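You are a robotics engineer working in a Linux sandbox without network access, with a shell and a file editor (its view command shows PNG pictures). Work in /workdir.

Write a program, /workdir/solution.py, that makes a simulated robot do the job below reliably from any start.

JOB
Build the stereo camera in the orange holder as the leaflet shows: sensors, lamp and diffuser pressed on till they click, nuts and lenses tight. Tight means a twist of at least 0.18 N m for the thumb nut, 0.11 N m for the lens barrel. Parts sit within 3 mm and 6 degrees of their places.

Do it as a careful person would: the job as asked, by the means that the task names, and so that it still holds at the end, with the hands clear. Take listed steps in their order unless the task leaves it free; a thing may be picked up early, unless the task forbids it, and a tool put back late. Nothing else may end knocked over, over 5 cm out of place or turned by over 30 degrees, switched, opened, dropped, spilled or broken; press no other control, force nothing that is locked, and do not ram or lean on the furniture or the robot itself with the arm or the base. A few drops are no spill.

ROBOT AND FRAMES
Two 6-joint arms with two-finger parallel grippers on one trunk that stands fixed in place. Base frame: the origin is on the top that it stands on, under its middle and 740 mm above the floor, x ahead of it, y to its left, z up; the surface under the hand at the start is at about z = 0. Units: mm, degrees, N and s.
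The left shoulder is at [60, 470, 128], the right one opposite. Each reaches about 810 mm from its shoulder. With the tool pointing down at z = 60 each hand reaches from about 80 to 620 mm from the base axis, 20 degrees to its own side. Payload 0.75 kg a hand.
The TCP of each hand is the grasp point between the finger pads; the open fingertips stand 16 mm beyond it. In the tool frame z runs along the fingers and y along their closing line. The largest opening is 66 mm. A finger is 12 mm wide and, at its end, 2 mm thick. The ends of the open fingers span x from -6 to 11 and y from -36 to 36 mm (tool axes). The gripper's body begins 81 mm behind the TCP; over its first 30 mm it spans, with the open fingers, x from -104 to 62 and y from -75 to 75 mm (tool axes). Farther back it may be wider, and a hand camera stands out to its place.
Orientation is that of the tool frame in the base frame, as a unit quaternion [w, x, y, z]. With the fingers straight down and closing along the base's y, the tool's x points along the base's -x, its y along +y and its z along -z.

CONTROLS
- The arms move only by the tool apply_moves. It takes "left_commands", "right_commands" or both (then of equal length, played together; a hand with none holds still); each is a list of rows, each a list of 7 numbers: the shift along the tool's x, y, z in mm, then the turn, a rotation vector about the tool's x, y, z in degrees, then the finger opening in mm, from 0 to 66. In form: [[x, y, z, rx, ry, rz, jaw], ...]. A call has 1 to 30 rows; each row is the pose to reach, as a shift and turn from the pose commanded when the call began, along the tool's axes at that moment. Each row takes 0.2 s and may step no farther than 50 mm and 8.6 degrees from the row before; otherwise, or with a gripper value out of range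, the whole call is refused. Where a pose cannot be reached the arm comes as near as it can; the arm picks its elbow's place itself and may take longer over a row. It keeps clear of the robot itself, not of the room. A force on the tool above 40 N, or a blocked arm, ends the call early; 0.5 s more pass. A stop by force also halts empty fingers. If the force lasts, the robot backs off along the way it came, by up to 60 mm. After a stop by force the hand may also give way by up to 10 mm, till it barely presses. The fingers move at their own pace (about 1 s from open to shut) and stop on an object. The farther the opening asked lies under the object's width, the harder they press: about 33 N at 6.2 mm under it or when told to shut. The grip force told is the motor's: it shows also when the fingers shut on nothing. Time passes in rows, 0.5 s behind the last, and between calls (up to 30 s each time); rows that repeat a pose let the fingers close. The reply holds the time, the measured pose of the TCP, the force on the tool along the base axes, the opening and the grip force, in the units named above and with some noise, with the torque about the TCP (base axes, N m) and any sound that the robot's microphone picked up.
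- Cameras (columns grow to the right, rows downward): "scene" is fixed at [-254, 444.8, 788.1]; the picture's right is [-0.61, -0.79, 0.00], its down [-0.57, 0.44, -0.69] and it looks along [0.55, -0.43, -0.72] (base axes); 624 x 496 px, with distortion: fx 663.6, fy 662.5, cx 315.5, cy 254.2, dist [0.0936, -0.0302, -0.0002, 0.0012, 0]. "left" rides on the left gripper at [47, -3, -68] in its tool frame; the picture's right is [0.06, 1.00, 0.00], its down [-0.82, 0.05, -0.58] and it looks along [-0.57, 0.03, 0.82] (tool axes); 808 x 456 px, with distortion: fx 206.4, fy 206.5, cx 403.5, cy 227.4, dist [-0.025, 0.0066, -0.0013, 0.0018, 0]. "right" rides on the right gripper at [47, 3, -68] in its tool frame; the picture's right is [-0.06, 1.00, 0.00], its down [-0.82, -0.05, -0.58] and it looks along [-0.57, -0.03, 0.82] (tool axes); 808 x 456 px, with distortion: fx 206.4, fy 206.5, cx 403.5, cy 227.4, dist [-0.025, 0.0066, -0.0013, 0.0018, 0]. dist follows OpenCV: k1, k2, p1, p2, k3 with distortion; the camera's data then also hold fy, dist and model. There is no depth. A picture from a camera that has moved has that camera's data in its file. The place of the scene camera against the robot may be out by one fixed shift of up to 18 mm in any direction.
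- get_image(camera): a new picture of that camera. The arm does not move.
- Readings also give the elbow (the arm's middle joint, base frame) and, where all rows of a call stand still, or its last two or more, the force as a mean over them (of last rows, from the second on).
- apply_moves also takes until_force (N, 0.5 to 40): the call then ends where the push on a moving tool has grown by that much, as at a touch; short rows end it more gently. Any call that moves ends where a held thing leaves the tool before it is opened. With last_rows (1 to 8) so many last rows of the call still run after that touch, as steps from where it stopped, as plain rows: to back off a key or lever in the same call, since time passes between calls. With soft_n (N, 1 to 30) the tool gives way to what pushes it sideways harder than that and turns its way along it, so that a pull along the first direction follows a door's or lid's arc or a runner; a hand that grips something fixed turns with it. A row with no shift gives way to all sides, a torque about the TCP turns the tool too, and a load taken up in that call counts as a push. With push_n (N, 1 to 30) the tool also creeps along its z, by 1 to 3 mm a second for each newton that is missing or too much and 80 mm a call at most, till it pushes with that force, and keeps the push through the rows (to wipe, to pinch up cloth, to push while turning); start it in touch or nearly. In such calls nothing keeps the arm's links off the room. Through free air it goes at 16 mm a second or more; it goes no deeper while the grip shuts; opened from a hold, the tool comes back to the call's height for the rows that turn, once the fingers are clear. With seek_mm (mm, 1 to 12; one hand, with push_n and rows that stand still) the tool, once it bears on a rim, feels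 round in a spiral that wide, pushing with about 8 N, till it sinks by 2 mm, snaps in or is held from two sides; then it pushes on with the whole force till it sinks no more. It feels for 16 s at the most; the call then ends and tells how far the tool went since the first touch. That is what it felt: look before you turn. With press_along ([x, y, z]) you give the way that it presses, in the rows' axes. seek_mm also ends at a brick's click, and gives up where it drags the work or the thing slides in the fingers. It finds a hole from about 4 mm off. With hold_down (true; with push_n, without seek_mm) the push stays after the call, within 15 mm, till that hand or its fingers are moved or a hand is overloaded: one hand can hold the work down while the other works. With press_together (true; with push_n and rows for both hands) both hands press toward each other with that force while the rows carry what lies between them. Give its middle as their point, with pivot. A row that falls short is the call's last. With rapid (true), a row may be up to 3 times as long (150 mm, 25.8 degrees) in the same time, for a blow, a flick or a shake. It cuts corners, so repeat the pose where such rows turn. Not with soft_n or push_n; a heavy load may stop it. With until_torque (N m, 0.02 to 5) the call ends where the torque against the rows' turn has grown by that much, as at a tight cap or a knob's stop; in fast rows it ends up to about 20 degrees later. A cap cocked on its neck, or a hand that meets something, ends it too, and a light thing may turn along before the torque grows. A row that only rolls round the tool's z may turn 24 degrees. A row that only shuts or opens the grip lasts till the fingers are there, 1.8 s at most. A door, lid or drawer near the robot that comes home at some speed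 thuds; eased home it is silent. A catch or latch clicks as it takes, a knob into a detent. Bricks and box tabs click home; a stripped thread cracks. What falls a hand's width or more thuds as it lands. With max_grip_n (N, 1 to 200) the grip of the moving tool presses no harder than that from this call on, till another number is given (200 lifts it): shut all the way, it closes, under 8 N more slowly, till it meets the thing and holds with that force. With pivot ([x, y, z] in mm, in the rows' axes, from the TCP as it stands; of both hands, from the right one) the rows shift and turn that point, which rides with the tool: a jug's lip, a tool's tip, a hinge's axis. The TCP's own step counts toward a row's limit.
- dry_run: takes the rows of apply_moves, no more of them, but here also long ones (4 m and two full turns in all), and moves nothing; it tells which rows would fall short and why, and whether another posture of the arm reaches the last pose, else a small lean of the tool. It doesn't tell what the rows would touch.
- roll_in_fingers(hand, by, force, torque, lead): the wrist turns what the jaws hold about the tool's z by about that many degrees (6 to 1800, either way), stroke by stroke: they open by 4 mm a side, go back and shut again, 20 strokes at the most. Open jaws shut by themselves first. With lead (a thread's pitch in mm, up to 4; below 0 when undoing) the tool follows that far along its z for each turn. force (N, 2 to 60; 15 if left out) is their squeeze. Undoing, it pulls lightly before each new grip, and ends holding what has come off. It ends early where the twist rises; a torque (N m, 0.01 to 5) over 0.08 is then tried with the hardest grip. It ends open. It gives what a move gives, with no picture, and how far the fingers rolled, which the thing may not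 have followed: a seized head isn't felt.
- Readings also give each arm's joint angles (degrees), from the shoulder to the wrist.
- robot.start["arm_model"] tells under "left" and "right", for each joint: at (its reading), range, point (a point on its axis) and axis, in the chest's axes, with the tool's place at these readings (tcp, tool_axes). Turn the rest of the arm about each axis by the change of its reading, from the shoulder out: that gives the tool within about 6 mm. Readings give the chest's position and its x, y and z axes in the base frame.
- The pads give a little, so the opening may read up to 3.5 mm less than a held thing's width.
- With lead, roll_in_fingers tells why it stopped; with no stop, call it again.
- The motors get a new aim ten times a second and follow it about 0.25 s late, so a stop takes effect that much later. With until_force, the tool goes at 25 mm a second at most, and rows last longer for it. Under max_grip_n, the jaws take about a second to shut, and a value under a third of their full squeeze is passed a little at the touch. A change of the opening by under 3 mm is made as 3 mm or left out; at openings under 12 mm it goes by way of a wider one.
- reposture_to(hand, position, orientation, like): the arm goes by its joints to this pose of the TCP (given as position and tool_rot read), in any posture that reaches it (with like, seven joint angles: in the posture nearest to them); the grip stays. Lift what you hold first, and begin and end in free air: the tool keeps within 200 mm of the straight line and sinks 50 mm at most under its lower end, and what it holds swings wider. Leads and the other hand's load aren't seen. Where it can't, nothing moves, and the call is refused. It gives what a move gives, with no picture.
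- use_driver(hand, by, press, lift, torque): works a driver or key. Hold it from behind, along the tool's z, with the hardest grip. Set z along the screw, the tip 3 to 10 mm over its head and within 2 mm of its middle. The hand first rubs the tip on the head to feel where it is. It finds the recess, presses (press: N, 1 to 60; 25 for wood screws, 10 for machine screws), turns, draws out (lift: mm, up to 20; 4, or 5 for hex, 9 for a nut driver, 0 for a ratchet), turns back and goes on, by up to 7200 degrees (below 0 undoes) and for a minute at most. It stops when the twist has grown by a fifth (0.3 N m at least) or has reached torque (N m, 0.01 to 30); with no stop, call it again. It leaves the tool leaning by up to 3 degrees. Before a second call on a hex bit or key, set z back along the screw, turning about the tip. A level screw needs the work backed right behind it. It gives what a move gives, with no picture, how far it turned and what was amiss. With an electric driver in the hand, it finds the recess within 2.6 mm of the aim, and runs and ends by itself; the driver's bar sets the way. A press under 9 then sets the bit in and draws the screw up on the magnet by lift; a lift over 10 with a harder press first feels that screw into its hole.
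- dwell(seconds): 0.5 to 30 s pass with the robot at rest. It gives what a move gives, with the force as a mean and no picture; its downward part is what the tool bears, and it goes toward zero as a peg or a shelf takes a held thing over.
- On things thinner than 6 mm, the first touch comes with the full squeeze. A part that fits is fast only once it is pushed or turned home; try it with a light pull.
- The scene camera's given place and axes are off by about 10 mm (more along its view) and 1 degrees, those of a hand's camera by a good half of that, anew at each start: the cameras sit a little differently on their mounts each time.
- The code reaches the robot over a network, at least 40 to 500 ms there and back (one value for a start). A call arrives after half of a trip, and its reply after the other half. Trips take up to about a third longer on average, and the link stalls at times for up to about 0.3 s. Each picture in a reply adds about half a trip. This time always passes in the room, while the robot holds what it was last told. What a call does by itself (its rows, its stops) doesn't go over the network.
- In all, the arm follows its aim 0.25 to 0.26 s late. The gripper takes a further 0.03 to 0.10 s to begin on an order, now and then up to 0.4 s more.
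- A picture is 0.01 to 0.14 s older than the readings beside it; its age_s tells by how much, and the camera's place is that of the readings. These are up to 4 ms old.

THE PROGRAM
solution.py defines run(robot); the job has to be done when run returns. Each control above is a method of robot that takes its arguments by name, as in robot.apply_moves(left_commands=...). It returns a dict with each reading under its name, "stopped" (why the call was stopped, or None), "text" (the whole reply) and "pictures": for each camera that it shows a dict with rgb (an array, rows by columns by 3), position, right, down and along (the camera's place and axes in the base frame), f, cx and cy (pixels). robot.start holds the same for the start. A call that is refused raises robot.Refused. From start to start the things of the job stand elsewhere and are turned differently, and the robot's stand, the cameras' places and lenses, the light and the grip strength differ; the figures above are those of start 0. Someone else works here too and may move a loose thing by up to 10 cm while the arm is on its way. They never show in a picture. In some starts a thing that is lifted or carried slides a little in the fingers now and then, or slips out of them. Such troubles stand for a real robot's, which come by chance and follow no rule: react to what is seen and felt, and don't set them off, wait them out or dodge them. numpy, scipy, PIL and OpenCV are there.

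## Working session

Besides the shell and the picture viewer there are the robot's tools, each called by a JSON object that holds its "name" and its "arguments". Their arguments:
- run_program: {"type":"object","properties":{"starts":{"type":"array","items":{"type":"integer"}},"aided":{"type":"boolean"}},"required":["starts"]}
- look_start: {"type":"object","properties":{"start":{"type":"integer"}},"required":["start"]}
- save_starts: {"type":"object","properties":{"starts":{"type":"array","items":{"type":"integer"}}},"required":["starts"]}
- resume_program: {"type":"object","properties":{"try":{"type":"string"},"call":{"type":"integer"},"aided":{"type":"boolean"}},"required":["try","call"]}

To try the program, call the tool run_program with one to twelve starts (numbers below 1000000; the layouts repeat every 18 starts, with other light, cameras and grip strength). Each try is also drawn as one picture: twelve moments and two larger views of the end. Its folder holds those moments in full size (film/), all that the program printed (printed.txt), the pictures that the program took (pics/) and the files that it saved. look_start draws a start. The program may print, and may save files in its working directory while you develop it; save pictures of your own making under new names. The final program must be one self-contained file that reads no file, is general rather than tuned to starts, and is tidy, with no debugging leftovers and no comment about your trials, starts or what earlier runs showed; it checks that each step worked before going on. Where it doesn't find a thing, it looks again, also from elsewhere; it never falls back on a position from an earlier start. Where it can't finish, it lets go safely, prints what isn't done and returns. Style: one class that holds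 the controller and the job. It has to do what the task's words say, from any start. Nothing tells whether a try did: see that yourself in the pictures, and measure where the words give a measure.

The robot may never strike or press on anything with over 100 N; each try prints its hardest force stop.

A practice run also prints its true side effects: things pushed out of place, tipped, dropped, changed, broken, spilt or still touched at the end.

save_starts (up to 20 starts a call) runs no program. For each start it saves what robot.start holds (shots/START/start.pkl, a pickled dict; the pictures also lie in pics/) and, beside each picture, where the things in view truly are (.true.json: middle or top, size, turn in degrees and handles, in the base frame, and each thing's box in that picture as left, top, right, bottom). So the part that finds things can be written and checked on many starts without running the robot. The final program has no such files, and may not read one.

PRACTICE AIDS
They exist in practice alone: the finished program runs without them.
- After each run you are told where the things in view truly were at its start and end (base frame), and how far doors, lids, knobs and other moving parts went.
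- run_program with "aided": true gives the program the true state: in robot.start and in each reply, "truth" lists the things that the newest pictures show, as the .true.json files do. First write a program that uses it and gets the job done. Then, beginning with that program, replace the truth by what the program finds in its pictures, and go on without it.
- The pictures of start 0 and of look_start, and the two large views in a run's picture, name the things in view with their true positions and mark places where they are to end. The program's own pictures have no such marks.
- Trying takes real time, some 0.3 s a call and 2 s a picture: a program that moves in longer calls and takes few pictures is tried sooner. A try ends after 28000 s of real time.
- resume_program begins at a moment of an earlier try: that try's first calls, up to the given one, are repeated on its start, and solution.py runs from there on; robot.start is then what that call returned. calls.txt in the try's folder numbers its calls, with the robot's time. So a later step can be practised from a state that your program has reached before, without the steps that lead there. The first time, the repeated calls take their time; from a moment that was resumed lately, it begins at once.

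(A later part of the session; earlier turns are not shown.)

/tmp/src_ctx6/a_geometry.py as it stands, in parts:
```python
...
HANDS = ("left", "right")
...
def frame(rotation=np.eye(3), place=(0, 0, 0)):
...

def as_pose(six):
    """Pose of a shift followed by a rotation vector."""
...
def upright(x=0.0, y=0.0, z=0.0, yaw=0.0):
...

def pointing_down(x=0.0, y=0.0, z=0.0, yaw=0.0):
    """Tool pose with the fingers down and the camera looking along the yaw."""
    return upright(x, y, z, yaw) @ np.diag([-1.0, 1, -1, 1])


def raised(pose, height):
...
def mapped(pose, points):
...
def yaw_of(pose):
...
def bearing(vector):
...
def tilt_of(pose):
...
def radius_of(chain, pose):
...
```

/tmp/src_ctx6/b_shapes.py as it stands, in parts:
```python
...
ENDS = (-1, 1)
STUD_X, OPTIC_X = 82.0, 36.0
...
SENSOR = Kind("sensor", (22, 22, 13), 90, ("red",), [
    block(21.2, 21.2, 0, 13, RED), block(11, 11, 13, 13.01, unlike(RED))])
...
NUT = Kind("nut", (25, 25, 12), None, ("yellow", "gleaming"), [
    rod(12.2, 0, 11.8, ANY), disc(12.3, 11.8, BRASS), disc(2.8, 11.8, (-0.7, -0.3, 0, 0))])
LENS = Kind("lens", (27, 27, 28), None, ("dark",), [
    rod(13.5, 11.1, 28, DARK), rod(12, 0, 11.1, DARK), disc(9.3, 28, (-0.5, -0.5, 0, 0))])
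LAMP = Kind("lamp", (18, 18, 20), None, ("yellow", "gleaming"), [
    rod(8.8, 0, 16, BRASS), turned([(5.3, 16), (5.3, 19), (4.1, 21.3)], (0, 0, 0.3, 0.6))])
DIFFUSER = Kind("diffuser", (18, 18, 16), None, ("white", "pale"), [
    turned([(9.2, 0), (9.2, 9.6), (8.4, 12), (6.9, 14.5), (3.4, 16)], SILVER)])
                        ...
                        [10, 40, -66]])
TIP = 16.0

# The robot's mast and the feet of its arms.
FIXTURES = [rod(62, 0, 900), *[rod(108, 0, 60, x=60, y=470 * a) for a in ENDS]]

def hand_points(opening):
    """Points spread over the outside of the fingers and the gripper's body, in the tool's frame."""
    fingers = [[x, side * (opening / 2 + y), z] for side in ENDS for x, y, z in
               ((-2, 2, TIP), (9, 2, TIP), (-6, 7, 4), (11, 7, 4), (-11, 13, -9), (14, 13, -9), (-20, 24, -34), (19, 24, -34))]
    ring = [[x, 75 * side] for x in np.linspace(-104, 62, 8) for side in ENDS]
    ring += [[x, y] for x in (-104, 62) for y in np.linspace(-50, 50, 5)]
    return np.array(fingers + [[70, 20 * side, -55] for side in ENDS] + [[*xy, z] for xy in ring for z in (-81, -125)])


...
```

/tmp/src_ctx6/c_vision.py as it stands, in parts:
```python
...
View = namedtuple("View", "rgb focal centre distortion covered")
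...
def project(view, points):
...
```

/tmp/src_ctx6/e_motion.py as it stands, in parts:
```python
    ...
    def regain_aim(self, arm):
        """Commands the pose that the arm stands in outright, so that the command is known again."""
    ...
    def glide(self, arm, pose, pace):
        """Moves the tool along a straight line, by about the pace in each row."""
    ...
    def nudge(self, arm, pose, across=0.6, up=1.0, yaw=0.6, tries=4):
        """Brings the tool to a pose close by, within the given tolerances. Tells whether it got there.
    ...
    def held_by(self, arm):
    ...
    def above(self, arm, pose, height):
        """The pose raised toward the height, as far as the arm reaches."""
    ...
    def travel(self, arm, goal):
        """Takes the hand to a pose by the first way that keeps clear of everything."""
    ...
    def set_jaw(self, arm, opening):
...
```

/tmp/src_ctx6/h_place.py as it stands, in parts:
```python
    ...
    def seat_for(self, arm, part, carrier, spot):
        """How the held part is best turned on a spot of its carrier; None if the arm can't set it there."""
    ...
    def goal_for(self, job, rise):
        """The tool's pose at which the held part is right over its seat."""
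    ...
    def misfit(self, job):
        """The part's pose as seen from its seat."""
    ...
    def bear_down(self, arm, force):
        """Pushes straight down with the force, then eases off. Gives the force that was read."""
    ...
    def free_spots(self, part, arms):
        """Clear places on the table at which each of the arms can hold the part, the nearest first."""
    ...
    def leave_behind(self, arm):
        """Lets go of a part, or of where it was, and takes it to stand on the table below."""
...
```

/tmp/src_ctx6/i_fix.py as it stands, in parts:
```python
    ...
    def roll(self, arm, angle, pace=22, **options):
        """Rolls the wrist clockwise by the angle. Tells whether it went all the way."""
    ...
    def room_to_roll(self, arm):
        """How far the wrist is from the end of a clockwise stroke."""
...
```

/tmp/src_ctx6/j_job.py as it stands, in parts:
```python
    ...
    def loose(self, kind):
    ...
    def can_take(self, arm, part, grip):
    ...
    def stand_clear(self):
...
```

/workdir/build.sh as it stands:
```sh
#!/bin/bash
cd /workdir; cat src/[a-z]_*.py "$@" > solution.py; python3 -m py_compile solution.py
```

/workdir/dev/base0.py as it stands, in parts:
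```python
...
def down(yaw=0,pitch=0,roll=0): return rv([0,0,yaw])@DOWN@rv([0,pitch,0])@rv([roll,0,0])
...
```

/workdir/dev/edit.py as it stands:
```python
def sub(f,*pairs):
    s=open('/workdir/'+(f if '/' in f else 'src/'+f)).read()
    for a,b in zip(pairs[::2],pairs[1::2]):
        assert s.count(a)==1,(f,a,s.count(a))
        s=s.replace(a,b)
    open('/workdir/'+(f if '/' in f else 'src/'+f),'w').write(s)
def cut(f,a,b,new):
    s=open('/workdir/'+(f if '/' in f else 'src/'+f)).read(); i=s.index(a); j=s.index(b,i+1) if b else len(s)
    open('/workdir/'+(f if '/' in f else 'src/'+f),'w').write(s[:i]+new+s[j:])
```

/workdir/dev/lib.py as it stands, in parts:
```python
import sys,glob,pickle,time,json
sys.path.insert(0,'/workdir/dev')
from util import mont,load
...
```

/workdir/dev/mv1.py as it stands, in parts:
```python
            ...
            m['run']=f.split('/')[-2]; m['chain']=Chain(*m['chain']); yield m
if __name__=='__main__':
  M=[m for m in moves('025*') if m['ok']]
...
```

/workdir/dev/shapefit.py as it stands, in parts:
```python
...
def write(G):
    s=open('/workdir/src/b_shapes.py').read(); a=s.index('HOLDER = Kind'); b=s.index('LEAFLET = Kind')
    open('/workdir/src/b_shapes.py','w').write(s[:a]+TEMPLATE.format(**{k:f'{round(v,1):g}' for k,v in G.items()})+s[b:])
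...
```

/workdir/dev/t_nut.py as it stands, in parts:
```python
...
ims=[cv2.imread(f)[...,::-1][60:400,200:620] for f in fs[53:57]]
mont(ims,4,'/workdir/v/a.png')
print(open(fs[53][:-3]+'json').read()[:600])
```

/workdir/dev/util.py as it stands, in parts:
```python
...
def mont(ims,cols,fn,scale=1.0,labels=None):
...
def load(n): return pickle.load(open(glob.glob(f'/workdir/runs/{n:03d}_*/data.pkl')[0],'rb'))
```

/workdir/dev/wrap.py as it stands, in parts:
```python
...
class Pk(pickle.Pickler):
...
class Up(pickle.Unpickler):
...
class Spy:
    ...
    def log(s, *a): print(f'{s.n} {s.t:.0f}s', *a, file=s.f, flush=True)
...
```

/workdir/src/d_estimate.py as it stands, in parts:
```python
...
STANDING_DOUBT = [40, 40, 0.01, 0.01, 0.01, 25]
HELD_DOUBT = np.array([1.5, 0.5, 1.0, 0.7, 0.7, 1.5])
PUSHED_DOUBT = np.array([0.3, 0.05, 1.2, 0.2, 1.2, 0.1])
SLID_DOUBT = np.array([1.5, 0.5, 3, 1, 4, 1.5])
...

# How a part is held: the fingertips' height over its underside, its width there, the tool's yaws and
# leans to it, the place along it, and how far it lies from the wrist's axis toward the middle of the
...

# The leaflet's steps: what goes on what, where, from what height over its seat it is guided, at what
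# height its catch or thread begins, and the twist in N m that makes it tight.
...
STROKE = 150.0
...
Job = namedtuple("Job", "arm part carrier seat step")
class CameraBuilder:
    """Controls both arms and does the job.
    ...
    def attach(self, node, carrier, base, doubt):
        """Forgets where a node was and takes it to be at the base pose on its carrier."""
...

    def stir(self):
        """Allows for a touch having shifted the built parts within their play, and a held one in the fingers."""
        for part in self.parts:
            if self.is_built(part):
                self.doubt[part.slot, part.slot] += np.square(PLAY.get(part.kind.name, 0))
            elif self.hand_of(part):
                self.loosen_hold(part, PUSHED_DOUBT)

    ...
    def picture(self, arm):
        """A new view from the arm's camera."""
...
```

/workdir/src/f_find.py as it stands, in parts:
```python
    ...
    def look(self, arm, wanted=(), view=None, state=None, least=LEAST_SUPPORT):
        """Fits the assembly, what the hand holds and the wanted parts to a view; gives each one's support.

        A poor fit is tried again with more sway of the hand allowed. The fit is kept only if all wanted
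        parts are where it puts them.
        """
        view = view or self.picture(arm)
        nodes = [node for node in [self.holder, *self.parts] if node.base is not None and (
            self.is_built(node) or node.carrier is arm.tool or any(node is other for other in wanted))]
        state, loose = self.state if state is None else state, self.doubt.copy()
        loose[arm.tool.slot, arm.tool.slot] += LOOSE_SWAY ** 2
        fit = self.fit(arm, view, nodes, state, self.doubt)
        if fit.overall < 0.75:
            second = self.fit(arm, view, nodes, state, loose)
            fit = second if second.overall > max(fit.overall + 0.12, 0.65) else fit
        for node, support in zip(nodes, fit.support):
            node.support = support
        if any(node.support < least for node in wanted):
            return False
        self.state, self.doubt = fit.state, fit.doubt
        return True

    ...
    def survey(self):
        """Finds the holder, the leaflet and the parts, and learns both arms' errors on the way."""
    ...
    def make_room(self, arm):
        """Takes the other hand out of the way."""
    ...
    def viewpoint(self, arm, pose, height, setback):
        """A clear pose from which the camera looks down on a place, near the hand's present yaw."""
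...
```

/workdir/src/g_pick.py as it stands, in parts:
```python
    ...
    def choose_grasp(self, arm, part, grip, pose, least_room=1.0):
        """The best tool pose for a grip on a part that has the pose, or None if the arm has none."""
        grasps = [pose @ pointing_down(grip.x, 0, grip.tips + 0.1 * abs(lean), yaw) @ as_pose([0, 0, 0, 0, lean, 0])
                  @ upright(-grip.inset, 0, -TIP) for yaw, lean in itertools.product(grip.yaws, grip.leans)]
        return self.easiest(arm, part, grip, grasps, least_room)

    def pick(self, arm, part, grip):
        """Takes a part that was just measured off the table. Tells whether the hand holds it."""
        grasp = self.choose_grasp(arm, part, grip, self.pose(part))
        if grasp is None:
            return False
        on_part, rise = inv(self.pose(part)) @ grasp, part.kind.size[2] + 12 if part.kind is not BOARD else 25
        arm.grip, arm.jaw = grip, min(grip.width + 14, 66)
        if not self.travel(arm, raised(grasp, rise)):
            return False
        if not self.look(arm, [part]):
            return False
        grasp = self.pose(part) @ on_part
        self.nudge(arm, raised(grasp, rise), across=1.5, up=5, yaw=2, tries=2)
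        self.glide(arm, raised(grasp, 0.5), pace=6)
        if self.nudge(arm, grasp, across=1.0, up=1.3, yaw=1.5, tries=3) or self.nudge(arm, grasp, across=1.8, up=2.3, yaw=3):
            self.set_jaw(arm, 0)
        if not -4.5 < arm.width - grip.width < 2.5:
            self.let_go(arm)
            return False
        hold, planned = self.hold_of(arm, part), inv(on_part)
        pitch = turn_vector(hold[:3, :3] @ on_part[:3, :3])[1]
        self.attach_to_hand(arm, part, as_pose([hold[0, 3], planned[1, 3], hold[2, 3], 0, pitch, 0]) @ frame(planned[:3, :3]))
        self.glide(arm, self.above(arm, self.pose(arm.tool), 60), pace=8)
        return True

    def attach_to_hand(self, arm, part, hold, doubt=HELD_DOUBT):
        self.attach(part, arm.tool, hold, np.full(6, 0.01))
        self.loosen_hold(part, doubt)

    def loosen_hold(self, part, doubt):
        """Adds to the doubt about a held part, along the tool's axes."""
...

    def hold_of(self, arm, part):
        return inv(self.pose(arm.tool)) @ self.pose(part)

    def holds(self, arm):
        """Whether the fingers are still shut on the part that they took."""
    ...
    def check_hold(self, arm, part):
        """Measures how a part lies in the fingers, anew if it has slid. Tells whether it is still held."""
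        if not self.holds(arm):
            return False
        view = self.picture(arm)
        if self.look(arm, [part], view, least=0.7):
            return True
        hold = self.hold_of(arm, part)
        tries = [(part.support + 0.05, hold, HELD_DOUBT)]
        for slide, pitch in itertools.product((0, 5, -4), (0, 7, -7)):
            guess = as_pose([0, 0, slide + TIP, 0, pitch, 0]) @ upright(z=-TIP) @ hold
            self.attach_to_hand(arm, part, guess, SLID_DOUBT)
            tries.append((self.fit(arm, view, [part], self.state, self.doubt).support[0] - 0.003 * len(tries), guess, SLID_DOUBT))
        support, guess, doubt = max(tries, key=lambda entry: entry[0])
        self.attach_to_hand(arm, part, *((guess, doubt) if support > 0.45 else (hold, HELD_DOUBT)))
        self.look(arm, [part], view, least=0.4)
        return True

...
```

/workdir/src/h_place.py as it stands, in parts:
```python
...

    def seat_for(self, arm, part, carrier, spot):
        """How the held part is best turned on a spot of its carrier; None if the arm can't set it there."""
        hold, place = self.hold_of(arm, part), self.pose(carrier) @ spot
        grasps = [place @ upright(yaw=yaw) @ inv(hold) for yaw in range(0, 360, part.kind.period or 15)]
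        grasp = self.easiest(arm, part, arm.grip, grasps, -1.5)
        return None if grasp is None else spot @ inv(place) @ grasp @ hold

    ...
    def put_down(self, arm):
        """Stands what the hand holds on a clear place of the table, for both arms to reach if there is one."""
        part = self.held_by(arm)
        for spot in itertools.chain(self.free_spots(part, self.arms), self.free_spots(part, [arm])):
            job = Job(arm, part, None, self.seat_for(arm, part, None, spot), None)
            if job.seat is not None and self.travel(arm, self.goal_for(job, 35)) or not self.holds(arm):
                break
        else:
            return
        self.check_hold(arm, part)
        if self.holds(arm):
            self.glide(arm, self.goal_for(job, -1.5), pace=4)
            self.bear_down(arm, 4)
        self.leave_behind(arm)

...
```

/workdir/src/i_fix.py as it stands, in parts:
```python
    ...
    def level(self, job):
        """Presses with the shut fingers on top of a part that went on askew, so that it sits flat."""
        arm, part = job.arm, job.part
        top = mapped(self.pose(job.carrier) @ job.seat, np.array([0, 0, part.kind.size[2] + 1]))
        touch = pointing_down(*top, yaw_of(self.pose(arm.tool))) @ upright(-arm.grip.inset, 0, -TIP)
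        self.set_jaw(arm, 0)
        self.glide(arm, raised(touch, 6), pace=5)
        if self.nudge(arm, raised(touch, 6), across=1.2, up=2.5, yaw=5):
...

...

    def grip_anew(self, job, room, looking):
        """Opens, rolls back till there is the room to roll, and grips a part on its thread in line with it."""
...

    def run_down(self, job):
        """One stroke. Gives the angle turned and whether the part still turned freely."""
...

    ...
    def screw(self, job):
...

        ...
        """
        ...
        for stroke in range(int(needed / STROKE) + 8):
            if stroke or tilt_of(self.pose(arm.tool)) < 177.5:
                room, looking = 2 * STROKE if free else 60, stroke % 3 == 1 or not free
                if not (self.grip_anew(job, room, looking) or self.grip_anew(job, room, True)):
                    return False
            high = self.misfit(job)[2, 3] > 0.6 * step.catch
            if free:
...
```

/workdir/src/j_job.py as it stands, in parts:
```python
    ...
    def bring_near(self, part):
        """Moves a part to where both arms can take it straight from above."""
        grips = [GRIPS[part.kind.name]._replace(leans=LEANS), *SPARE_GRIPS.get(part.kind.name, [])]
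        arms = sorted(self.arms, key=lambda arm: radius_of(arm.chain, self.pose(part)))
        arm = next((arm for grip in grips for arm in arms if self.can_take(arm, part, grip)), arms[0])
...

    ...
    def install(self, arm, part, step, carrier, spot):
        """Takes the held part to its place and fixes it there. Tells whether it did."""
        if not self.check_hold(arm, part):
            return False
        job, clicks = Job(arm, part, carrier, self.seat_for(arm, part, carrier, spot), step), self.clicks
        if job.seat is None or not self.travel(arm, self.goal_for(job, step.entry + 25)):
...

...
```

```bash
cd /workdir; cat > /tmp/e2.py <<'EOF'
import sys; sys.path.insert(0,'/workdir/dev')
from edit import *
sub('f_find.py','fit.overall < 0.75','fit.overall < 0.85','fit.overall + 0.12','fit.overall + 0.08')
sub('a_geometry.py','''def pointing_down(''','''def leaning(angle):
    """The turn that leans what is upright toward x."""
    return as_pose([0, 0, 0, 0, angle, 0])


def pointing_down(''')
sub('b_shapes.py','''def hand_points(opening):''','''def resting(kind, attitude):
    """The pose, turned like the attitude, in which a part touches the table with its middle over the origin."""
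    pose = frame(attitude[:3, :3]) @ upright(z=-kind.size[2] / 2)
    return raised(pose, -min(mapped(pose, piece.starts)[:, 2].min() for piece in kind.solids))


def tipping_of(pose):
    """0 for a part that stands, 90 for one that lies on its side, 180 for one that is upside down."""
    return 90 * round(tilt_of(pose) / 90)


def hand_points(opening):''')
cut('d_estimate.py','# How a part is held:','# The leaflet\'s steps','''# How a part is held: the fingertips' height over the part's support, its width there, the yaws and leans
# of the tool, and the place along the part. Spare grips only serve to move a part that is hard to get at.
Grip = namedtuple("Grip", "tips width yaws leans x", defaults=((0,), 0))
ALL_ROUND = range(0, 180, 15)
LEANS = (0, 8, -8, 15, -15, 22, -22, 30, -30)
MOST_LEAN = 35
GRIPS = dict(housing=Grip(3.2, 54, (0,)), board=Grip(4.5, 24, (90,)), sensor=Grip(3.5, 21.5, (0, 90)),
             cover=Grip(6, 54, (0,)), nut=Grip(3.2, 24.5, ALL_ROUND), lens=Grip(13, 27, ALL_ROUND),
             lamp=Grip(4, 17.5, ALL_ROUND), diffuser=Grip(3.2, 18, ALL_ROUND))
SPARE_GRIPS = dict(housing=[Grip(6, 6, (90,), LEANS, OPTIC_X * a) for a in ENDS],
                   cover=[Grip(24.5, 16, ALL_ROUND, LEANS, OPTIC_X * a) for a in ENDS])

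''')
sub('b_shapes.py','TIP = 16.0\n','TIP = 16.0\nPAD_X = 3.0\n')
sub('d_estimate.py','''    def stir(self):''','''    def loosen(self, part, doubt):
        """Adds to the doubt about a part, along its carrier's axes."""
        along = block_diag(part.base[:3, :3], part.base[:3, :3]) * [1, 1, 1, 1, 1, bool(part.kind.period)]
        self.doubt[np.ix_(part.slot, part.slot)] += along.T @ np.diag(np.square(doubt)) @ along

    def put_on(self, part, carrier, base, doubt):
        """Like attach, with the doubt given along the carrier's axes."""
        self.attach(part, carrier, base, np.full(6, 0.01))
        self.loosen(part, doubt)

    def stir(self):''','self.loosen_hold(part, PUSHED_DOUBT)','self.loosen(part, PUSHED_DOUBT)')
cut('g_pick.py','    def attach_to_hand','    def hold_of','')
sub('g_pick.py',
'''        grasps = [pose @ pointing_down(grip.x, 0, grip.tips + 0.1 * abs(lean), yaw) @ as_pose([0, 0, 0, 0, lean, 0])
                  @ upright(-grip.inset, 0, -TIP) for yaw, lean in itertools.product(grip.yaws, grip.leans)]
''','''        ground = pose @ inv(resting(part.kind, leaning(tipping_of(pose))))
        grasps = [ground @ upright(grip.x, 0, grip.tips + 0.1 * abs(lean), yaw) @ leaning(lean) @ pointing_down(yaw=side)
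                  @ upright(-PAD_X, 0, -TIP) for yaw, lean, side in itertools.product(grip.yaws, grip.leans, (0, 180))]
''',
'''        self.attach_to_hand(arm, part, as_pose([hold[0, 3], planned[1, 3], hold[2, 3], 0, pitch, 0]) @ frame(planned[:3, :3]))
''','''        hold = as_pose([hold[0, 3], planned[1, 3], hold[2, 3], 0, pitch, 0]) @ frame(planned[:3, :3])
        self.put_on(part, arm.tool, hold, HELD_DOUBT)
''',
'self.attach_to_hand(arm, part, guess, SLID_DOUBT)','self.put_on(part, arm.tool, guess, SLID_DOUBT)',
'self.attach_to_hand(arm, part, *((guess','self.put_on(part, arm.tool, *((guess',
'guess = as_pose([0, 0, slide + TIP, 0, pitch, 0]) @ upright(z=-TIP) @ hold','guess = upright(z=slide + TIP) @ leaning(pitch) @ upright(z=-TIP) @ hold',
'''    def pick(self, arm, part, grip):''','''    def grips_to_move(self, part):
        """The grips by which a loose part can be moved, the best first.

        A part that has tipped is taken aslant, so that it can be set down nearer to standing.
        """
        grip, tipping = GRIPS[part.kind.name], tipping_of(self.pose(part))
        if not tipping:
            return [grip._replace(leans=LEANS), *SPARE_GRIPS.get(part.kind.name, [])]
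        middle = mapped(self.pose(part), np.array([0, 0, part.kind.size[2] / 2]))
        yaws = (0,) if tipping == 90 else range(0, 360, part.kind.period or 15)
        return [Grip(max(middle[2] - 7, 2.8), grip.width, yaws, (lean,)) for lean in (MOST_LEAN, 27, 15, 0, -15, -30)]

    def pick(self, arm, part, grip):''')
sub('h_place.py',
'''    def seat_for(self, arm, part, carrier, spot):''','''    def seat_for(self, arm, part, carrier, spot, attitude=np.eye(4)):''',
'place @ upright(yaw=yaw) @ inv(hold)','place @ upright(yaw=yaw) @ attitude @ inv(hold)',
'''        part = self.held_by(arm)
        for spot in''','''        part = self.held_by(arm)
        attitude = min((pointing_down() @ leaning(lean) @ self.hold_of(arm, part) for lean in range(-MOST_LEAN, MOST_LEAN + 1)),
                       key=tilt_of)
        attitude = resting(part.kind, attitude) if tilt_of(attitude) > 5 else np.eye(4)
        for spot in''',
'self.seat_for(arm, part, None, spot)','self.seat_for(arm, part, None, spot, attitude)',
'''            if not self.check_hold(arm, part):
                return False
            self.nudge(arm, self.goal_for(aimed''','''            if not self.check_hold(arm, part) or tilt_of(self.goal_for(job, 0)) < 166:
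                return False
            self.nudge(arm, self.goal_for(aimed''')
sub('i_fix.py','upright(-arm.grip.inset, 0, -TIP)','upright(-PAD_X, 0, -TIP)')
cut('i_fix.py','    def grip_anew','    def run_down','''    def in_line(self, job):
        """The tool's pose, at its present yaw, in which its axis is that of a part on its thread."""
        axis, rise = self.pose(job.carrier) @ job.seat, np.clip(self.misfit(job)[2, 3], 0, job.step.entry)
        return axis @ pointing_down(0, 0, rise + job.arm.grip.tips + TIP, yaw_of(inv(axis) @ self.pose(job.arm.tool)))

    def grip_anew(self, job, room, looking):
        """Opens, rolls back till there is the room to roll, and grips a part on its thread in line with it."""
        arm, part = job.arm, job.part
        self.set_jaw(arm, arm.grip.width + 10)
        if arm.adrift:
            self.regain_aim(arm)
        if tilt_of(self.pose(arm.tool)) < 177:
            self.glide(arm, self.in_line(job), pace=4)
        self.roll(arm, min(self.room_to_roll(arm) - room, 0))
        if looking:
            self.stir()
            self.doubt[part.slot[2], part.slot[2]] += 0.6 ** 2
            self.look(arm)
        self.nudge(arm, self.in_line(job), across=1.3, up=2.0, yaw=5, tries=3)
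        self.set_jaw(arm, 0)
        return abs(arm.width - arm.grip.width) < 3.5

''')
sub('i_fix.py','''            if stroke or tilt_of(self.pose(arm.tool)) < 177.5:
                room, looking = 2 * STROKE if free else 60, stroke % 3 == 1 or not free
                if not (self.grip_anew(job, room, looking) or self.grip_anew(job, room, True)):
                    return False
''','''            room, looking = 2 * STROKE if free else 60, stroke % 3 == 0 or not free
            if not (self.grip_anew(job, room, looking) or self.grip_anew(job, room, True)):
                return False
''')
sub('j_job.py','''        """Moves a part to where both arms can take it straight from above."""
        grips = [GRIPS[part.kind.name]._replace(leans=LEANS), *SPARE_GRIPS.get(part.kind.name, [])]
''','''        """Moves a part to where both arms can take it straight from above, and stands it up if it has tipped."""
        grips = self.grips_to_move(part)
''')
EOF
python3 /tmp/e2.py; cat src/i_fix.py | sed -n 75,115p
```

```text
        return angle, free

    def tighten(self, job):
        """Twists a part slowly till it withstands more than is asked, and a little on. Tells whether it did."""
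        tight = not self.roll(job.arm, 36, pace=2.5, until_torque=1.1 * job.step.twist)
        if tight:
            self.roll(job.arm, 10, pace=3)
        return tight

    def screw(self, job):
        """Turns a part that sits on its thread down, stroke by stroke. Tells whether it ends tight.

        A part that binds while it is still high is turned back and started anew.
        """
        arm, step = job.arm, job.step
        self.attach(job.part, job.carrier, raised(job.seat, step.catch), THREAD_DOUBT)
        needed, turned, free = 360 * step.catch / PITCH, 0.0, True
        for stroke in range(int(needed / STROKE) + 8):
            room, looking = 2 * STROKE if free else 60, stroke % 3 == 0 or not free
            if not (self.grip_anew(job, room, looking) or self.grip_anew(job, room, True)):
                return False
            high = self.misfit(job)[2, 3] > 0.6 * step.catch
            if free:
                if stroke == 0 or high and turned > 0.6 * needed:
                    self.bear_down(arm, 3)
                angle, free = self.run_down(job)
                turned += angle
            elif high and turned < 0.7 * needed:
                self.roll(arm, -90)
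                free = True
            elif self.tighten(job):
                return True
            else:
                free = turned < 0.9 * needed
        return False
```

```bash
cd /workdir; cat > /tmp/e3.py <<'EOF'
import sys; sys.path.insert(0,'/workdir/dev')
from edit import *
sub('i_fix.py','''        arm, step = job.arm, job.step
        self.attach(job.part, job.carrier, raised''','''        arm, step = job.arm, job.step
        self.bear_down(arm, 3)
        self.attach(job.part, job.carrier, raised''')
EOF
python3 /tmp/e3.py; cat > dev/exp24.py <<'EOF'
class Tip(Dev):
    def snap(s, arm, part, tag, yaw):
        """pictures from the usual viewpoints, pose from truth + known yaw"""
        for k, (height, setback) in enumerate(((115, 15), (155, 80), (85, 0))):
            goal = s.viewpoint(arm, s.pose(part), height, setback)
            if goal is None or not s.travel(arm, goal): continue
            view = s.picture(arm)
            ts = [t for t in s.robot.truth if part.kind.name in t['name']]
            t = min(ts, key=lambda t: norm(np.array(t['centre'][:2]) - s.pose(part)[:2, 3]))
            s.log('SNAP', tag, part.kind.name, {k: t[k] for k in ('centre', 'tilt', 'yaw', 'foot_top_z')}, 'known yaw', round(yaw))
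            tip = 90 * round(t['tilt'] / 90)
            s.put_on(part, None, upright(*t['centre'][:2], 0, yaw) @ resting(part.kind, leaning(tip)), STANDING_DOUBT)
            Pk(open(f'snap{s.robot.n:04d}.pkl', 'wb')).dump(dict(c={k: v for k, v in s.__dict__.items() if k not in ('robot', 'log', 'records', 'job')}, hand=arm.hand, part=[p is part for p in s.parts].index(True), truth=t, tip=tip, yaw=yaw, k=k,
                 view=(np.clip(view.rgb, 0, 255).astype(np.uint8), view.focal, view.centre, view.distortion, view.covered)))
            s.look(arm, [part], view, least=0.2)
        return tip
    def inspect(s, arm, part):
        return True
    def put_tipped(s, arm, sign):
        part = s.held_by(arm)
        attitude = min((pointing_down() @ leaning(lean) @ s.hold_of(arm, part) for lean in range(-MOST_LEAN, MOST_LEAN + 1)), key=lambda p: sign * tilt_of(p))
        attitude = resting(part.kind, attitude)
        for spot in s.free_spots(part, s.arms):
            job = Job(arm, part, None, s.seat_for(arm, part, None, spot, attitude), None)
            if job.seat is not None and s.travel(arm, s.goal_for(job, 35)) or not s.holds(arm): break
        s.check_hold(arm, part)
        s.glide(arm, s.goal_for(job, -1.5), pace=4); s.bear_down(arm, 4)
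        p = s.pose(part); s.log('PUT', part.kind.name, 'tilt', round(tilt_of(p)), 'at', p[:3, 3].round())
        s.leave_behind(arm)
        return bearing(p[:2, 2])
def run(robot):
    import traceback
    c = Tip(robot)
    try:
        c.survey()
        start = int(os.getcwd().split('start')[-1])
        kinds = [NUT, LENS, LAMP, DIFFUSER, SENSOR]
        for kind in (kinds + kinds)[start % 5 * 1:][:3]:
            part = min(c.loose(kind), key=lambda p: abs(min(radius_of(a.chain, c.pose(p)) for a in c.arms) - 380))
            for sign in (-1, -1, 1, 1):
                tip = tipping_of(c.pose(part))
                if sign < 0 and tip == 0: grips = [Grip(3, GRIPS[kind.name].width, GRIPS[kind.name].yaws, (l, -l)) for l in (35, 27)]
                elif sign < 0: grips = [g._replace(leans=(-g.leans[0],)) for g in c.grips_to_move(part)]
                else: grips = c.grips_to_move(part)
                if kind is LENS and tip == 0: grips = [g._replace(tips=11) for g in grips]
                arms = sorted(c.arms, key=lambda arm: radius_of(arm.chain, c.pose(part)))
                arm = next((arm for grip in grips for arm in arms if c.can_take(arm, part, grip)), arms[0])
                c.make_room(arm); arm.jaw = 66
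                if tip == 0: CameraBuilder.inspect(c, arm, part)
                grip = next((g for g in grips if c.can_take(arm, part, g)), None)
                c.log('GRIP', kind.name, tip, grip)
                if grip is None or not c.pick(arm, part, grip): c.log('NOPICK'); break
                yaw = c.put_tipped(arm, sign); arm.jaw = 66
                c.snap(arm, part, sign, yaw)
        c.stand_clear(); c.log('END')
    except Exception: c.log('CRASH', traceback.format_exc()[-1500:]); print('DEV CRASH')
EOF
./build.sh dev/wrap.py dev/exp24.py
```

```text
(no output)
```

{"name": "run_program", "arguments": {"starts": [0,2,3,9], "aided": true}}

```text
start 0: the program ran to its end; ended at 232 s after 90 calls; force stops 0; side effects: none; picture: runs/034_start0/film.png
truly, at the start (base frame, mm): camera housing middle [132.0, 188.0, 24.0], turned -130.0 degrees; camera board middle [311.0, 212.0, 8.0], turned -56.0 degrees; camera cover middle [376.0, -246.0, 15.0], turned -85.0 degrees; image sensor middle [412.0, 130.0, 7.0], turned 37.0 degrees; thumb nut middle [227.0, -75.0, 6.0], turned -1.0 degrees; lens barrel middle [178.0, -365.0, 14.0], turned 51.0 degrees; image sensor middle [462.0, 266.0, 7.0], turned 33.0 degrees; thumb nut middle [227.0, -468.0, 6.0], turned -120.0 degrees; lens barrel middle [415.0, -78.0, 14.0], turned -175.0 degrees; fill lamp middle [462.0, -1.0, 11.0], turned 164.0 degrees; lamp diffuser middle [206.0, -128.0, 8.0], turned -179.0 degrees; camera leaflet middle [589.0, -20.0, 133.0], turned -90.0 degrees
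truly, at the end (base frame, mm): 
DEV CRASH

start 2: the program ran to its end; ended at 508 s after 232 calls; force stops 0; side effects: none; picture: runs/034_start2/film.png
truly, at the start (base frame, mm): camera housing middle [101.0, 276.0, 24.0], turned -92.0 degrees; camera board middle [448.0, 355.0, 8.0], turned 4.0 degrees; camera cover middle [403.0, -389.0, 15.0], turned 142.0 degrees; image sensor middle [259.0, 91.0, 7.0], turned -145.0 degrees; thumb nut middle [130.0, -203.0, 6.0], turned 159.0 degrees; lens barrel middle [172.0, -97.0, 14.0], turned -87.0 degrees; image sensor middle [374.0, 163.0, 7.0], turned 77.0 degrees; thumb nut middle [165.0, -152.0, 6.0], turned -119.0 degrees; lens barrel middle [251.0, 12.0, 14.0], turned 91.0 degrees; fill lamp middle [378.0, -214.0, 11.0], turned -160.0 degrees; lamp diffuser middle [268.0, -323.0, 8.0], turned -180.0 degrees; camera leaflet middle [571.0, -40.0, 133.0], turned -90.0 degrees
truly, at the end (base frame, mm): camera housing middle [101.0, 276.0, 24.0], turned -92.0 degrees; camera board middle [448.0, 355.0, 8.0], turned 4.0 degrees; camera cover middle [403.0, -389.0, 15.0], turned 142.0 degrees; image sensor middle [218.0, -12.0, 11.0], turned -90.0 degrees; thumb nut middle [130.0, -203.0, 6.0], turned 159.0 degrees; lens barrel middle [172.0, -97.0, 14.0], turned -87.0 degrees; image sensor middle [374.0, 163.0, 7.0], turned 77.0 degrees; thumb nut middle [165.0, -152.0, 6.0], turned -119.0 degrees; lens barrel middle [259.0, 13.0, 14.0], turned 92.0 degrees; fill lamp middle [182.0, 3.0, 9.0], turned 16.0 degrees; lamp diffuser middle [180.0, -24.0, 8.0], turned 169.0 degrees

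start 3: the program ran to its end; ended at 642 s after 280 calls; force stops 0; side effects: none; picture: runs/034_start3/film.png
truly, at the start (base frame, mm): camera housing middle [200.0, 130.0, 24.0], turned 120.0 degrees; camera board middle [407.0, 347.0, 8.0], turned 76.0 degrees; camera cover middle [568.0, -343.0, 15.0], turned 161.0 degrees; image sensor middle [309.0, -12.0, 7.0], turned -111.0 degrees; thumb nut middle [195.0, -48.0, 6.0], turned 89.0 degrees; lens barrel middle [390.0, -172.0, 14.0], turned 3.0 degrees; image sensor middle [557.0, 274.0, 7.0], turned -71.0 degrees; thumb nut middle [332.0, -137.0, 6.0], turned -129.0 degrees; lens barrel middle [155.0, -314.0, 14.0], turned -89.0 degrees; fill lamp middle [315.0, -404.0, 11.0], turned 146.0 degrees; lamp diffuser middle [361.0, -287.0, 8.0], turned 33.0 degrees; camera leaflet middle [639.0, -20.0, 133.0], turned -90.0 degrees
truly, at the end (base frame, mm): camera housing middle [200.0, 130.0, 24.0], turned 120.0 degrees; camera board middle [407.0, 347.0, 8.0], turned 76.0 degrees; camera cover middle [568.0, -343.0, 15.0], turned 161.0 degrees; image sensor middle [250.0, 0.0, 7.0], turned 90.0 degrees; thumb nut middle [195.0, -48.0, 6.0], turned 89.0 degrees; lens barrel middle [390.0, -172.0, 14.0], turned 3.0 degrees; image sensor middle [557.0, 274.0, 7.0], turned -71.0 degrees; thumb nut middle [211.0, 0.0, 6.0], turned -147.0 degrees; lens barrel middle [155.0, -314.0, 14.0], turned -89.0 degrees; fill lamp middle [315.0, -404.0, 11.0], turned 146.0 degrees; lamp diffuser middle [163.0, -9.0, 8.0], turned -142.0 degrees

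start 9: the program ran to its end; ended at 566 s after 240 calls; force stops 0; side effects: none; picture: runs/034_start9/film.png
truly, at the start (base frame, mm): camera housing middle [322.0, 379.0, 24.0], turned -61.0 degrees; camera board middle [51.0, 205.0, 8.0], turned 54.0 degrees; camera cover middle [274.0, -191.0, 15.0], turned -123.0 degrees; image sensor middle [470.0, 519.0, 7.0], turned 128.0 degrees; thumb nut middle [47.0, -162.0, 6.0], turned -163.0 degrees; lens barrel middle [113.0, -89.0, 14.0], turned -174.0 degrees; image sensor middle [219.0, 166.0, 7.0], turned -111.0 degrees; thumb nut middle [179.0, 51.0, 6.0], turned -178.0 degrees; lens barrel middle [232.0, 92.0, 14.0], turned 90.0 degrees; fill lamp middle [124.0, 80.0, 11.0], turned -35.0 degrees; lamp diffuser middle [145.0, -257.0, 8.0], turned -153.0 degrees; camera leaflet middle [539.0, 130.0, 133.0], turned -90.0 degrees
truly, at the end (base frame, mm): camera housing middle [322.0, 379.0, 24.0], turned -61.0 degrees; camera board middle [51.0, 205.0, 8.0], turned 54.0 degrees; camera cover middle [274.0, -191.0, 15.0], turned -123.0 degrees; image sensor middle [183.0, -4.0, 7.0], turned 0.0 degrees; thumb nut middle [47.0, -162.0, 6.0], turned -163.0 degrees; lens barrel middle [162.0, -65.0, 14.0], turned 163.0 degrees; image sensor middle [219.0, 166.0, 7.0], turned -111.0 degrees; thumb nut middle [155.0, 13.0, 6.0], turned -67.0 degrees; lens barrel middle [232.0, 92.0, 14.0], turned 90.0 degrees; fill lamp middle [124.0, 80.0, 11.0], turned -35.0 degrees; lamp diffuser middle [145.0, -257.0, 8.0], turned -153.0 degrees; camera leaflet middle [539.0, 130.0, 133.0], turned -90.0 degrees
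```

```bash
cd /workdir; for d in runs/034*; do echo == $d; grep -E "SNAP|PUT|GRIP|NOPICK|\*|SLID|CRASH|Error" $d/log.txt | sed "s/'centre'://; s/'foot_top_z'/z/; s/Grip(tips=//; s/yaws=[^l]*//" | awk '/SNAP/{k=$3$4$5; if(k==last) next; last=k} !/SNAP/{last=""} {print}' | cut -c1-150; done; tail -8 runs/034_start0/log.txt
```

```text
== runs/034_start0
17 44s GRIP nut 0 3, width=24.5, leans=(35, -35), x=0)
30 78s PUT nut tilt 71 at [180.   6.  11.]
34 90s SNAP -1 nut { [184.0, -4.0, 13.0], 'tilt': 90, 'yaw': 179.0, z: [-5.0, 31.0]} known yaw -90
40 110s GRIP nut 90 np.float64(5.377833947765106), width=24.5, leans=(-35,), x=0)
50 135s   SLID True [-2.7  0.4  4.4 -0.2  8.9 -0.3] w 24.3
53 143s PUT nut tilt 160 at [180.   1.   9.]
57 152s SNAP -1 nut { [185.0, -5.0, 10.0], 'tilt': 159, 'yaw': 106.0, z: [-2.0, 23.0]} known yaw -119
62 165s GRIP nut 180 2.8, width=24.5, leans=(35,), x=0)
64 171s NOPICK
66 176s GRIP lens 0 11, width=27, leans=(35, -35), x=0)
80 212s PUT lens tilt 70 at [230.   3.   9.]
84 221s SNAP -1 lens { [415.0, -78.0, 14.0], 'tilt': 0, 'yaw': -175.0, z: [0.0, 28.0]} known yaw -16
90 231s CRASH Traceback (most recent call last):
ValueError: matmul: Input operand 1 does not have enough dimensions (has 0, gufunc core with signature (n?,k),(k,m?)->(n?,m?) requires 1)
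== runs/034_start2
45 111s GRIP lamp 0 3, width=17.5, leans=(35, -35), x=0)
57 139s PUT lamp tilt 70 at [178.  10.   8.]
61 148s SNAP -1 lamp { [182.0, 3.0, 9.0], 'tilt': 90, 'yaw': 16.0, z: [-2.0, 19.0]} known yaw -75
67 165s GRIP lamp 90 2.8, width=17.5, leans=(-35,), x=0)
69 170s NOPICK
72 179s GRIP diffuser 0 3, width=18, leans=(35, -35), x=0)
83 206s PUT diffuser tilt 70 at [181. -37.   8.]
87 214s SNAP -1 diffuser { [179.0, -62.0, 8.0], 'tilt': 180, 'yaw': -129.0, z: [0.0, 17.0]} known yaw -90
91 219s GRIP diffuser 180 2.8, width=18, leans=(-35,), x=0)
103 241s PUT diffuser tilt 180 at [180. -45.  16.]
107 249s SNAP -1 diffuser { [179.0, -45.0, 8.0], 'tilt': 180, 'yaw': -144.0, z: [0.0, 17.0]} known yaw -102
111 254s GRIP diffuser 180 2.8, width=18, leans=(35,), x=0)
123 280s PUT diffuser tilt 110 at [178. -53.  12.]
127 287s SNAP 1 diffuser { [181.0, -45.0, 9.0], 'tilt': 117, 'yaw': 179.0, z: [-5.0, 23.0]} known yaw 75
131 292s GRIP diffuser 90 2.8, width=18, leans=(35,), x=0)
142 315s PUT diffuser tilt 20 at [179. -47.   4.]
146 322s SNAP 1 diffuser { [180.0, -24.0, 8.0], 'tilt': 180, 'yaw': 169.0, z: [0.0, 17.0]} known yaw 76
153 336s GRIP sensor 0 3, width=21.5, leans=(35, -35), x=0)
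167 368s PUT sensor tilt 71 at [220. -27.  18.]
171 376s SNAP -1 sensor { [221.0, -17.0, 11.0], 'tilt': 90, 'yaw': -2.0, z: [0.0, 22.0]} known yaw 89
177 389s GRIP sensor 90 np.float64(3.599957487321076), width=21.5, leans=(-35,), x=0)
188 417s PUT sensor tilt 160 at [225. -13.  15.]
192 425s SNAP -1 sensor { [223.0, -16.0, 7.0], 'tilt': 180, 'yaw': 180.0, z: [0.0, 13.0]} known yaw -91
196 431s GRIP sensor 180 2.8, width=21.5, leans=(35,), x=0)
206 454s PUT sensor tilt 110 at [218. -14.  14.]
210 462s SNAP 1 sensor { [218.0, -12.0, 11.0], 'tilt': 90, 'yaw': -90.0, z: [0.0, 22.0]} known yaw 0
214 468s GRIP sensor 90 np.float64(3.5999800570057943), width=21.5, leans=(35,), x=0)
227 496s NOPICK
== runs/034_start3
17 41s GRIP diffuser 0 3, width=18, leans=(35, -35), x=0)
28 69s PUT diffuser tilt 70 at [180.   8.   6.]
32 76s SNAP -1 diffuser { [177.0, -18.0, 8.0], 'tilt': 180, 'yaw': 137.0, z: [0.0, 17.0]} known yaw -91
36 82s GRIP diffuser 180 2.8, width=18, leans=(-35,), x=0)
48 105s PUT diffuser tilt 179 at [179.   0.  16.]
52 113s SNAP -1 diffuser { [177.0, 1.0, 8.0], 'tilt': 180, 'yaw': 122.0, z: [0.0, 17.0]} known yaw 134
57 124s GRIP diffuser 180 2.8, width=18, leans=(35,), x=0)
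69 153s PUT diffuser tilt 110 at [186.   3.  11.]
73 161s SNAP 1 diffuser { [176.0, -1.0, 9.0], 'tilt': 117, 'yaw': -154.0, z: [-3.0, 22.0]} known yaw -150
78 176s GRIP diffuser 90 2.8, width=18, leans=(15,), x=0)
89 202s PUT diffuser tilt 40 at [184.   3.   4.]
93 209s SNAP 1 diffuser { [163.0, -9.0, 8.0], 'tilt': 180, 'yaw': -142.0, z: [0.0, 17.0]} known yaw -150
101 233s GRIP sensor 0 3, width=21.5, leans=(35, -35), x=0)
109 254s   SLID True [-0.7  0.2  2.5  0.1  3.3  0.1] w 21.1
112 261s PUT sensor tilt 70 at [256.   6.   9.]
116 268s SNAP -1 sensor { [255.0, -4.0, 11.0], 'tilt': 90, 'yaw': -91.0, z: [0.0, 22.0]} known yaw -91
122 282s GRIP sensor 90 np.float64(3.5999441551622855), width=21.5, leans=(-35,), x=0)
135 312s PUT sensor tilt 161 at [257.  -1.  15.]
139 320s SNAP -1 sensor { [251.0, -1.0, 7.0], 'tilt': 180, 'yaw': 180.0, z: [0.0, 13.0]} known yaw -180
145 334s GRIP sensor 180 2.8, width=21.5, leans=(35,), x=0)
159 366s PUT sensor tilt 110 at [255.  -6.  13.]
163 374s SNAP 1 sensor { [253.0, -4.0, 11.0], 'tilt': 90, 'yaw': 0.0, z: [0.0, 22.0]} known yaw 90
168 386s GRIP sensor 90 np.float64(3.5999721036176844), width=21.5, leans=(35,), x=0)
181 420s   SLID True [ 1.8  0.1 -2.   0.1  9.6 -0.2] w 21.1
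184 427s PUT sensor tilt 20 at [257.   0.   1.]
188 436s SNAP 1 sensor { [250.0, 0.0, 7.0], 'tilt': 0, 'yaw': 90.0, z: [0.0, 13.0]} known yaw -180
196 454s GRIP nut 0 3, width=24.5, leans=(35, -35), x=0)
208 479s PUT nut tilt 70 at [205.   2.  10.]
212 487s SNAP -1 nut { [213.0, -2.0, 13.0], 'tilt': 90, 'yaw': -106.0, z: [-5.0, 31.0]} known yaw -15
216 495s GRIP nut 90 np.float64(5.377784418045492), width=24.5, leans=(-35,), x=0)
227 522s PUT nut tilt 160 at [208.   0.  15.]
231 529s SNAP -1 nut { [208.0, 0.0, 9.0], 'tilt': 163, 'yaw': -62.0, z: [-2.0, 20.0]} known yaw -14
236 543s GRIP nut 180 2.8, width=24.5, leans=(35,), x=0)
247 569s PUT nut tilt 110 at [215.  -2.  15.]
251 577s SNAP 1 nut { [213.0, -1.0, 13.0], 'tilt': 90, 'yaw': -105.0, z: [-5.0, 31.0]} known yaw 165
256 591s GRIP nut 90 np.float64(5.377791551723366), width=24.5, leans=(35,), x=0)
268 619s PUT nut tilt 20 at [213.  -0.   2.]
272 626s SNAP 1 nut { [211.0, 0.0, 6.0], 'tilt': 0, 'yaw': -147.0, z: [0.0, 12.0]} known yaw 165
== runs/034_start9
18 41s GRIP sensor 0 3, width=21.5, leans=(35, -35), x=0)
30 70s PUT sensor tilt 70 at [179.  -6.   9.]
34 76s SNAP -1 sensor { [185.0, 4.0, 11.0], 'tilt': 90, 'yaw': 0.0, z: [0.0, 22.0]} known yaw 90
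39 86s GRIP sensor 90 np.float64(3.600020802408327), width=21.5, leans=(-35,), x=0)
51 114s PUT sensor tilt 160 at [180.   2.  16.]
55 125s SNAP -1 sensor { [183.0, 0.0, 10.0], 'tilt': 162, 'yaw': 180.0, z: [0.0, 19.0]} known yaw -91
60 136s GRIP sensor 180 2.8, width=21.5, leans=(35,), x=0)
72 160s PUT sensor tilt 110 at [186.   0.  14.]
76 167s SNAP 1 sensor { [187.0, -1.0, 11.0], 'tilt': 90, 'yaw': 90.0, z: [0.0, 22.0]} known yaw -180
81 177s GRIP sensor 90 np.float64(3.5999395272712675), width=21.5, leans=(27,), x=0)
91 201s PUT sensor tilt 28 at [180.  -2.   4.]
95 212s SNAP 1 sensor { [183.0, -4.0, 7.0], 'tilt': 0, 'yaw': 0.0, z: [0.0, 13.0]} known yaw 90
103 233s GRIP nut 0 3, width=24.5, leans=(35, -35), x=0)
117 264s PUT nut tilt 69 at [164.  48.   8.]
121 272s SNAP -1 nut { [173.0, 44.0, 13.0], 'tilt': 90, 'yaw': -150.0, z: [-5.0, 31.0]} known yaw -60
125 276s GRIP nut 90 np.float64(5.377795541484764), width=24.5, leans=(-35,), x=0)
131 288s    * apply_moves stopped in row 5 (left hand): the held thing left the tool; the commanded pose is now the measured one {}
131 288s   SLID False [0. 0. 0. 0. 0. 0.] w 0.0
135 303s PUT nut tilt 159 at [163.  41.  20.]
140 310s SNAP -1 nut { [155.0, 13.0, 6.0], 'tilt': 180, 'yaw': -67.0, z: [0.0, 12.0]} known yaw -61
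144 318s GRIP nut 180 2.8, width=24.5, leans=(35,), x=0)
146 323s NOPICK
150 339s GRIP lens 0 11, width=27, leans=(35, -35), x=0)
163 368s PUT lens tilt 69 at [173. -51.   7.]
168 380s SNAP -1 lens { [164.0, -63.0, 14.0], 'tilt': 90, 'yaw': -45.0, z: [-4.0, 31.0]} known yaw -135
172 389s GRIP lens 90 np.float64(6.585369556095243), width=27, leans=(-35,), x=0)
184 421s PUT lens tilt 160 at [168. -56.  30.]
190 440s SNAP -1 lens { [166.0, -63.0, 14.0], 'tilt': 180, 'yaw': -15.0, z: [0.0, 28.0]} known yaw -120
194 450s GRIP lens 180 np.float64(7.010008426957347), width=27, leans=(35,), x=0)
206 480s PUT lens tilt 111 at [153. -72.  16.]
210 491s SNAP 1 lens { [166.0, -64.0, 14.0], 'tilt': 90, 'yaw': 135.0, z: [-2.0, 30.0]} known yaw 45
215 503s GRIP lens 90 np.float64(6.58530997404654), width=27, leans=(35,), x=0)
227 537s PUT lens tilt 20 at [162. -64.   3.]
232 553s SNAP 1 lens { [162.0, -65.0, 14.0], 'tilt': 0, 'yaw': 163.0, z: [0.0, 28.0]} known yaw 60
  File "solution.py", line 752, in pose
    return self.locate(node, self.state)[0]
           ~~~~~~~~~~~^^^^^^^^^^^^^^^^^^
  File "solution.py", line 746, in locate
    pose = outer @ node.base @ as_pose(error)
           ~~~~~~^~~~~~~~~~~
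ValueError: matmul: Input operand 1 does not have enough dimensions (has 0, gufunc core with signature (n?,k),(k,m?)->(n?,m?) requires 1)
```

```bash
cd /workdir; grep -hE "SNAP" runs/034_start0/log.txt runs/034_start3/log.txt runs/034_start9/log.txt | grep -E "'tilt': 1[56]" | cut -c1-150; cat > dev/snaps.py <<'EOF'
from replay import *
def snaps(pat):
    for f in sorted(glob.glob(f'/workdir/runs/{pat}/snap*.pkl')):
        S=Up(open(f,'rb')).load(); c=CameraBuilder.__new__(CameraBuilder); c.__dict__.update(S['c'])
        rgb,fo,cc,d,cov=S['view']; S['v']=View(rgb.astype(np.float32),fo,cc,d,cov); S['c']=c; S['arm']=c.arms[HANDS.index(S['hand'])]; S['p']=c.parts[S['part']]; S['f']=f.split('start')[1].replace('/snap0',':')[:-4]
        yield S
def crop(S,half=22,z=4):
    c=S['c']; u=project(S['v'],mapped(inv(c.pose(S['arm'].camera)),np.array(S['truth']['centre'],float)))
    im=cv2.getRectSubPix(S['view'][0],(2*half,2*half),tuple(map(float,u))); return cv2.resize(im,None,fx=z,fy=z,interpolation=cv2.INTER_CUBIC)
if __name__=='__main__':
    ims=[];L=[]
    for S in snaps(sys.argv[1]):
        if S['k']==int(sys.argv[2]): ims.append(crop(S,28,2.5)); L.append(f"{S['f']} t{S['truth']['tilt']}")
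    mont(ims,9,'/workdir/v/a.png',labels=L)
EOF
cd dev; python3 snaps.py '034*' 0
```

```text
57 152s SNAP -1 nut {'centre': [185.0, -5.0, 10.0], 'tilt': 159, 'yaw': 106.0, 'foot_top_z': [-2.0, 23.0]} known yaw -119
59 155s SNAP -1 nut {'centre': [185.0, -5.0, 10.0], 'tilt': 159, 'yaw': 106.0, 'foot_top_z': [-2.0, 23.0]} known yaw -119
61 159s SNAP -1 nut {'centre': [185.0, -5.0, 10.0], 'tilt': 159, 'yaw': 106.0, 'foot_top_z': [-2.0, 23.0]} known yaw -119
231 529s SNAP -1 nut {'centre': [208.0, 0.0, 9.0], 'tilt': 163, 'yaw': -62.0, 'foot_top_z': [-2.0, 20.0]} known yaw -14
233 534s SNAP -1 nut {'centre': [208.0, 0.0, 9.0], 'tilt': 163, 'yaw': -62.0, 'foot_top_z': [-2.0, 20.0]} known yaw -14
235 537s SNAP -1 nut {'centre': [208.0, 0.0, 9.0], 'tilt': 163, 'yaw': -62.0, 'foot_top_z': [-2.0, 20.0]} known yaw -14
55 125s SNAP -1 sensor {'centre': [183.0, 0.0, 10.0], 'tilt': 162, 'yaw': 180.0, 'foot_top_z': [0.0, 19.0]} known yaw -91
58 134s SNAP -1 sensor {'centre': [183.0, 0.0, 10.0], 'tilt': 162, 'yaw': 180.0, 'foot_top_z': [0.0, 19.0]} known yaw -91
60 136s SNAP -1 sensor {'centre': [183.0, 0.0, 10.0], 'tilt': 162, 'yaw': 180.0, 'foot_top_z': [0.0, 19.0]} known yaw -91
```

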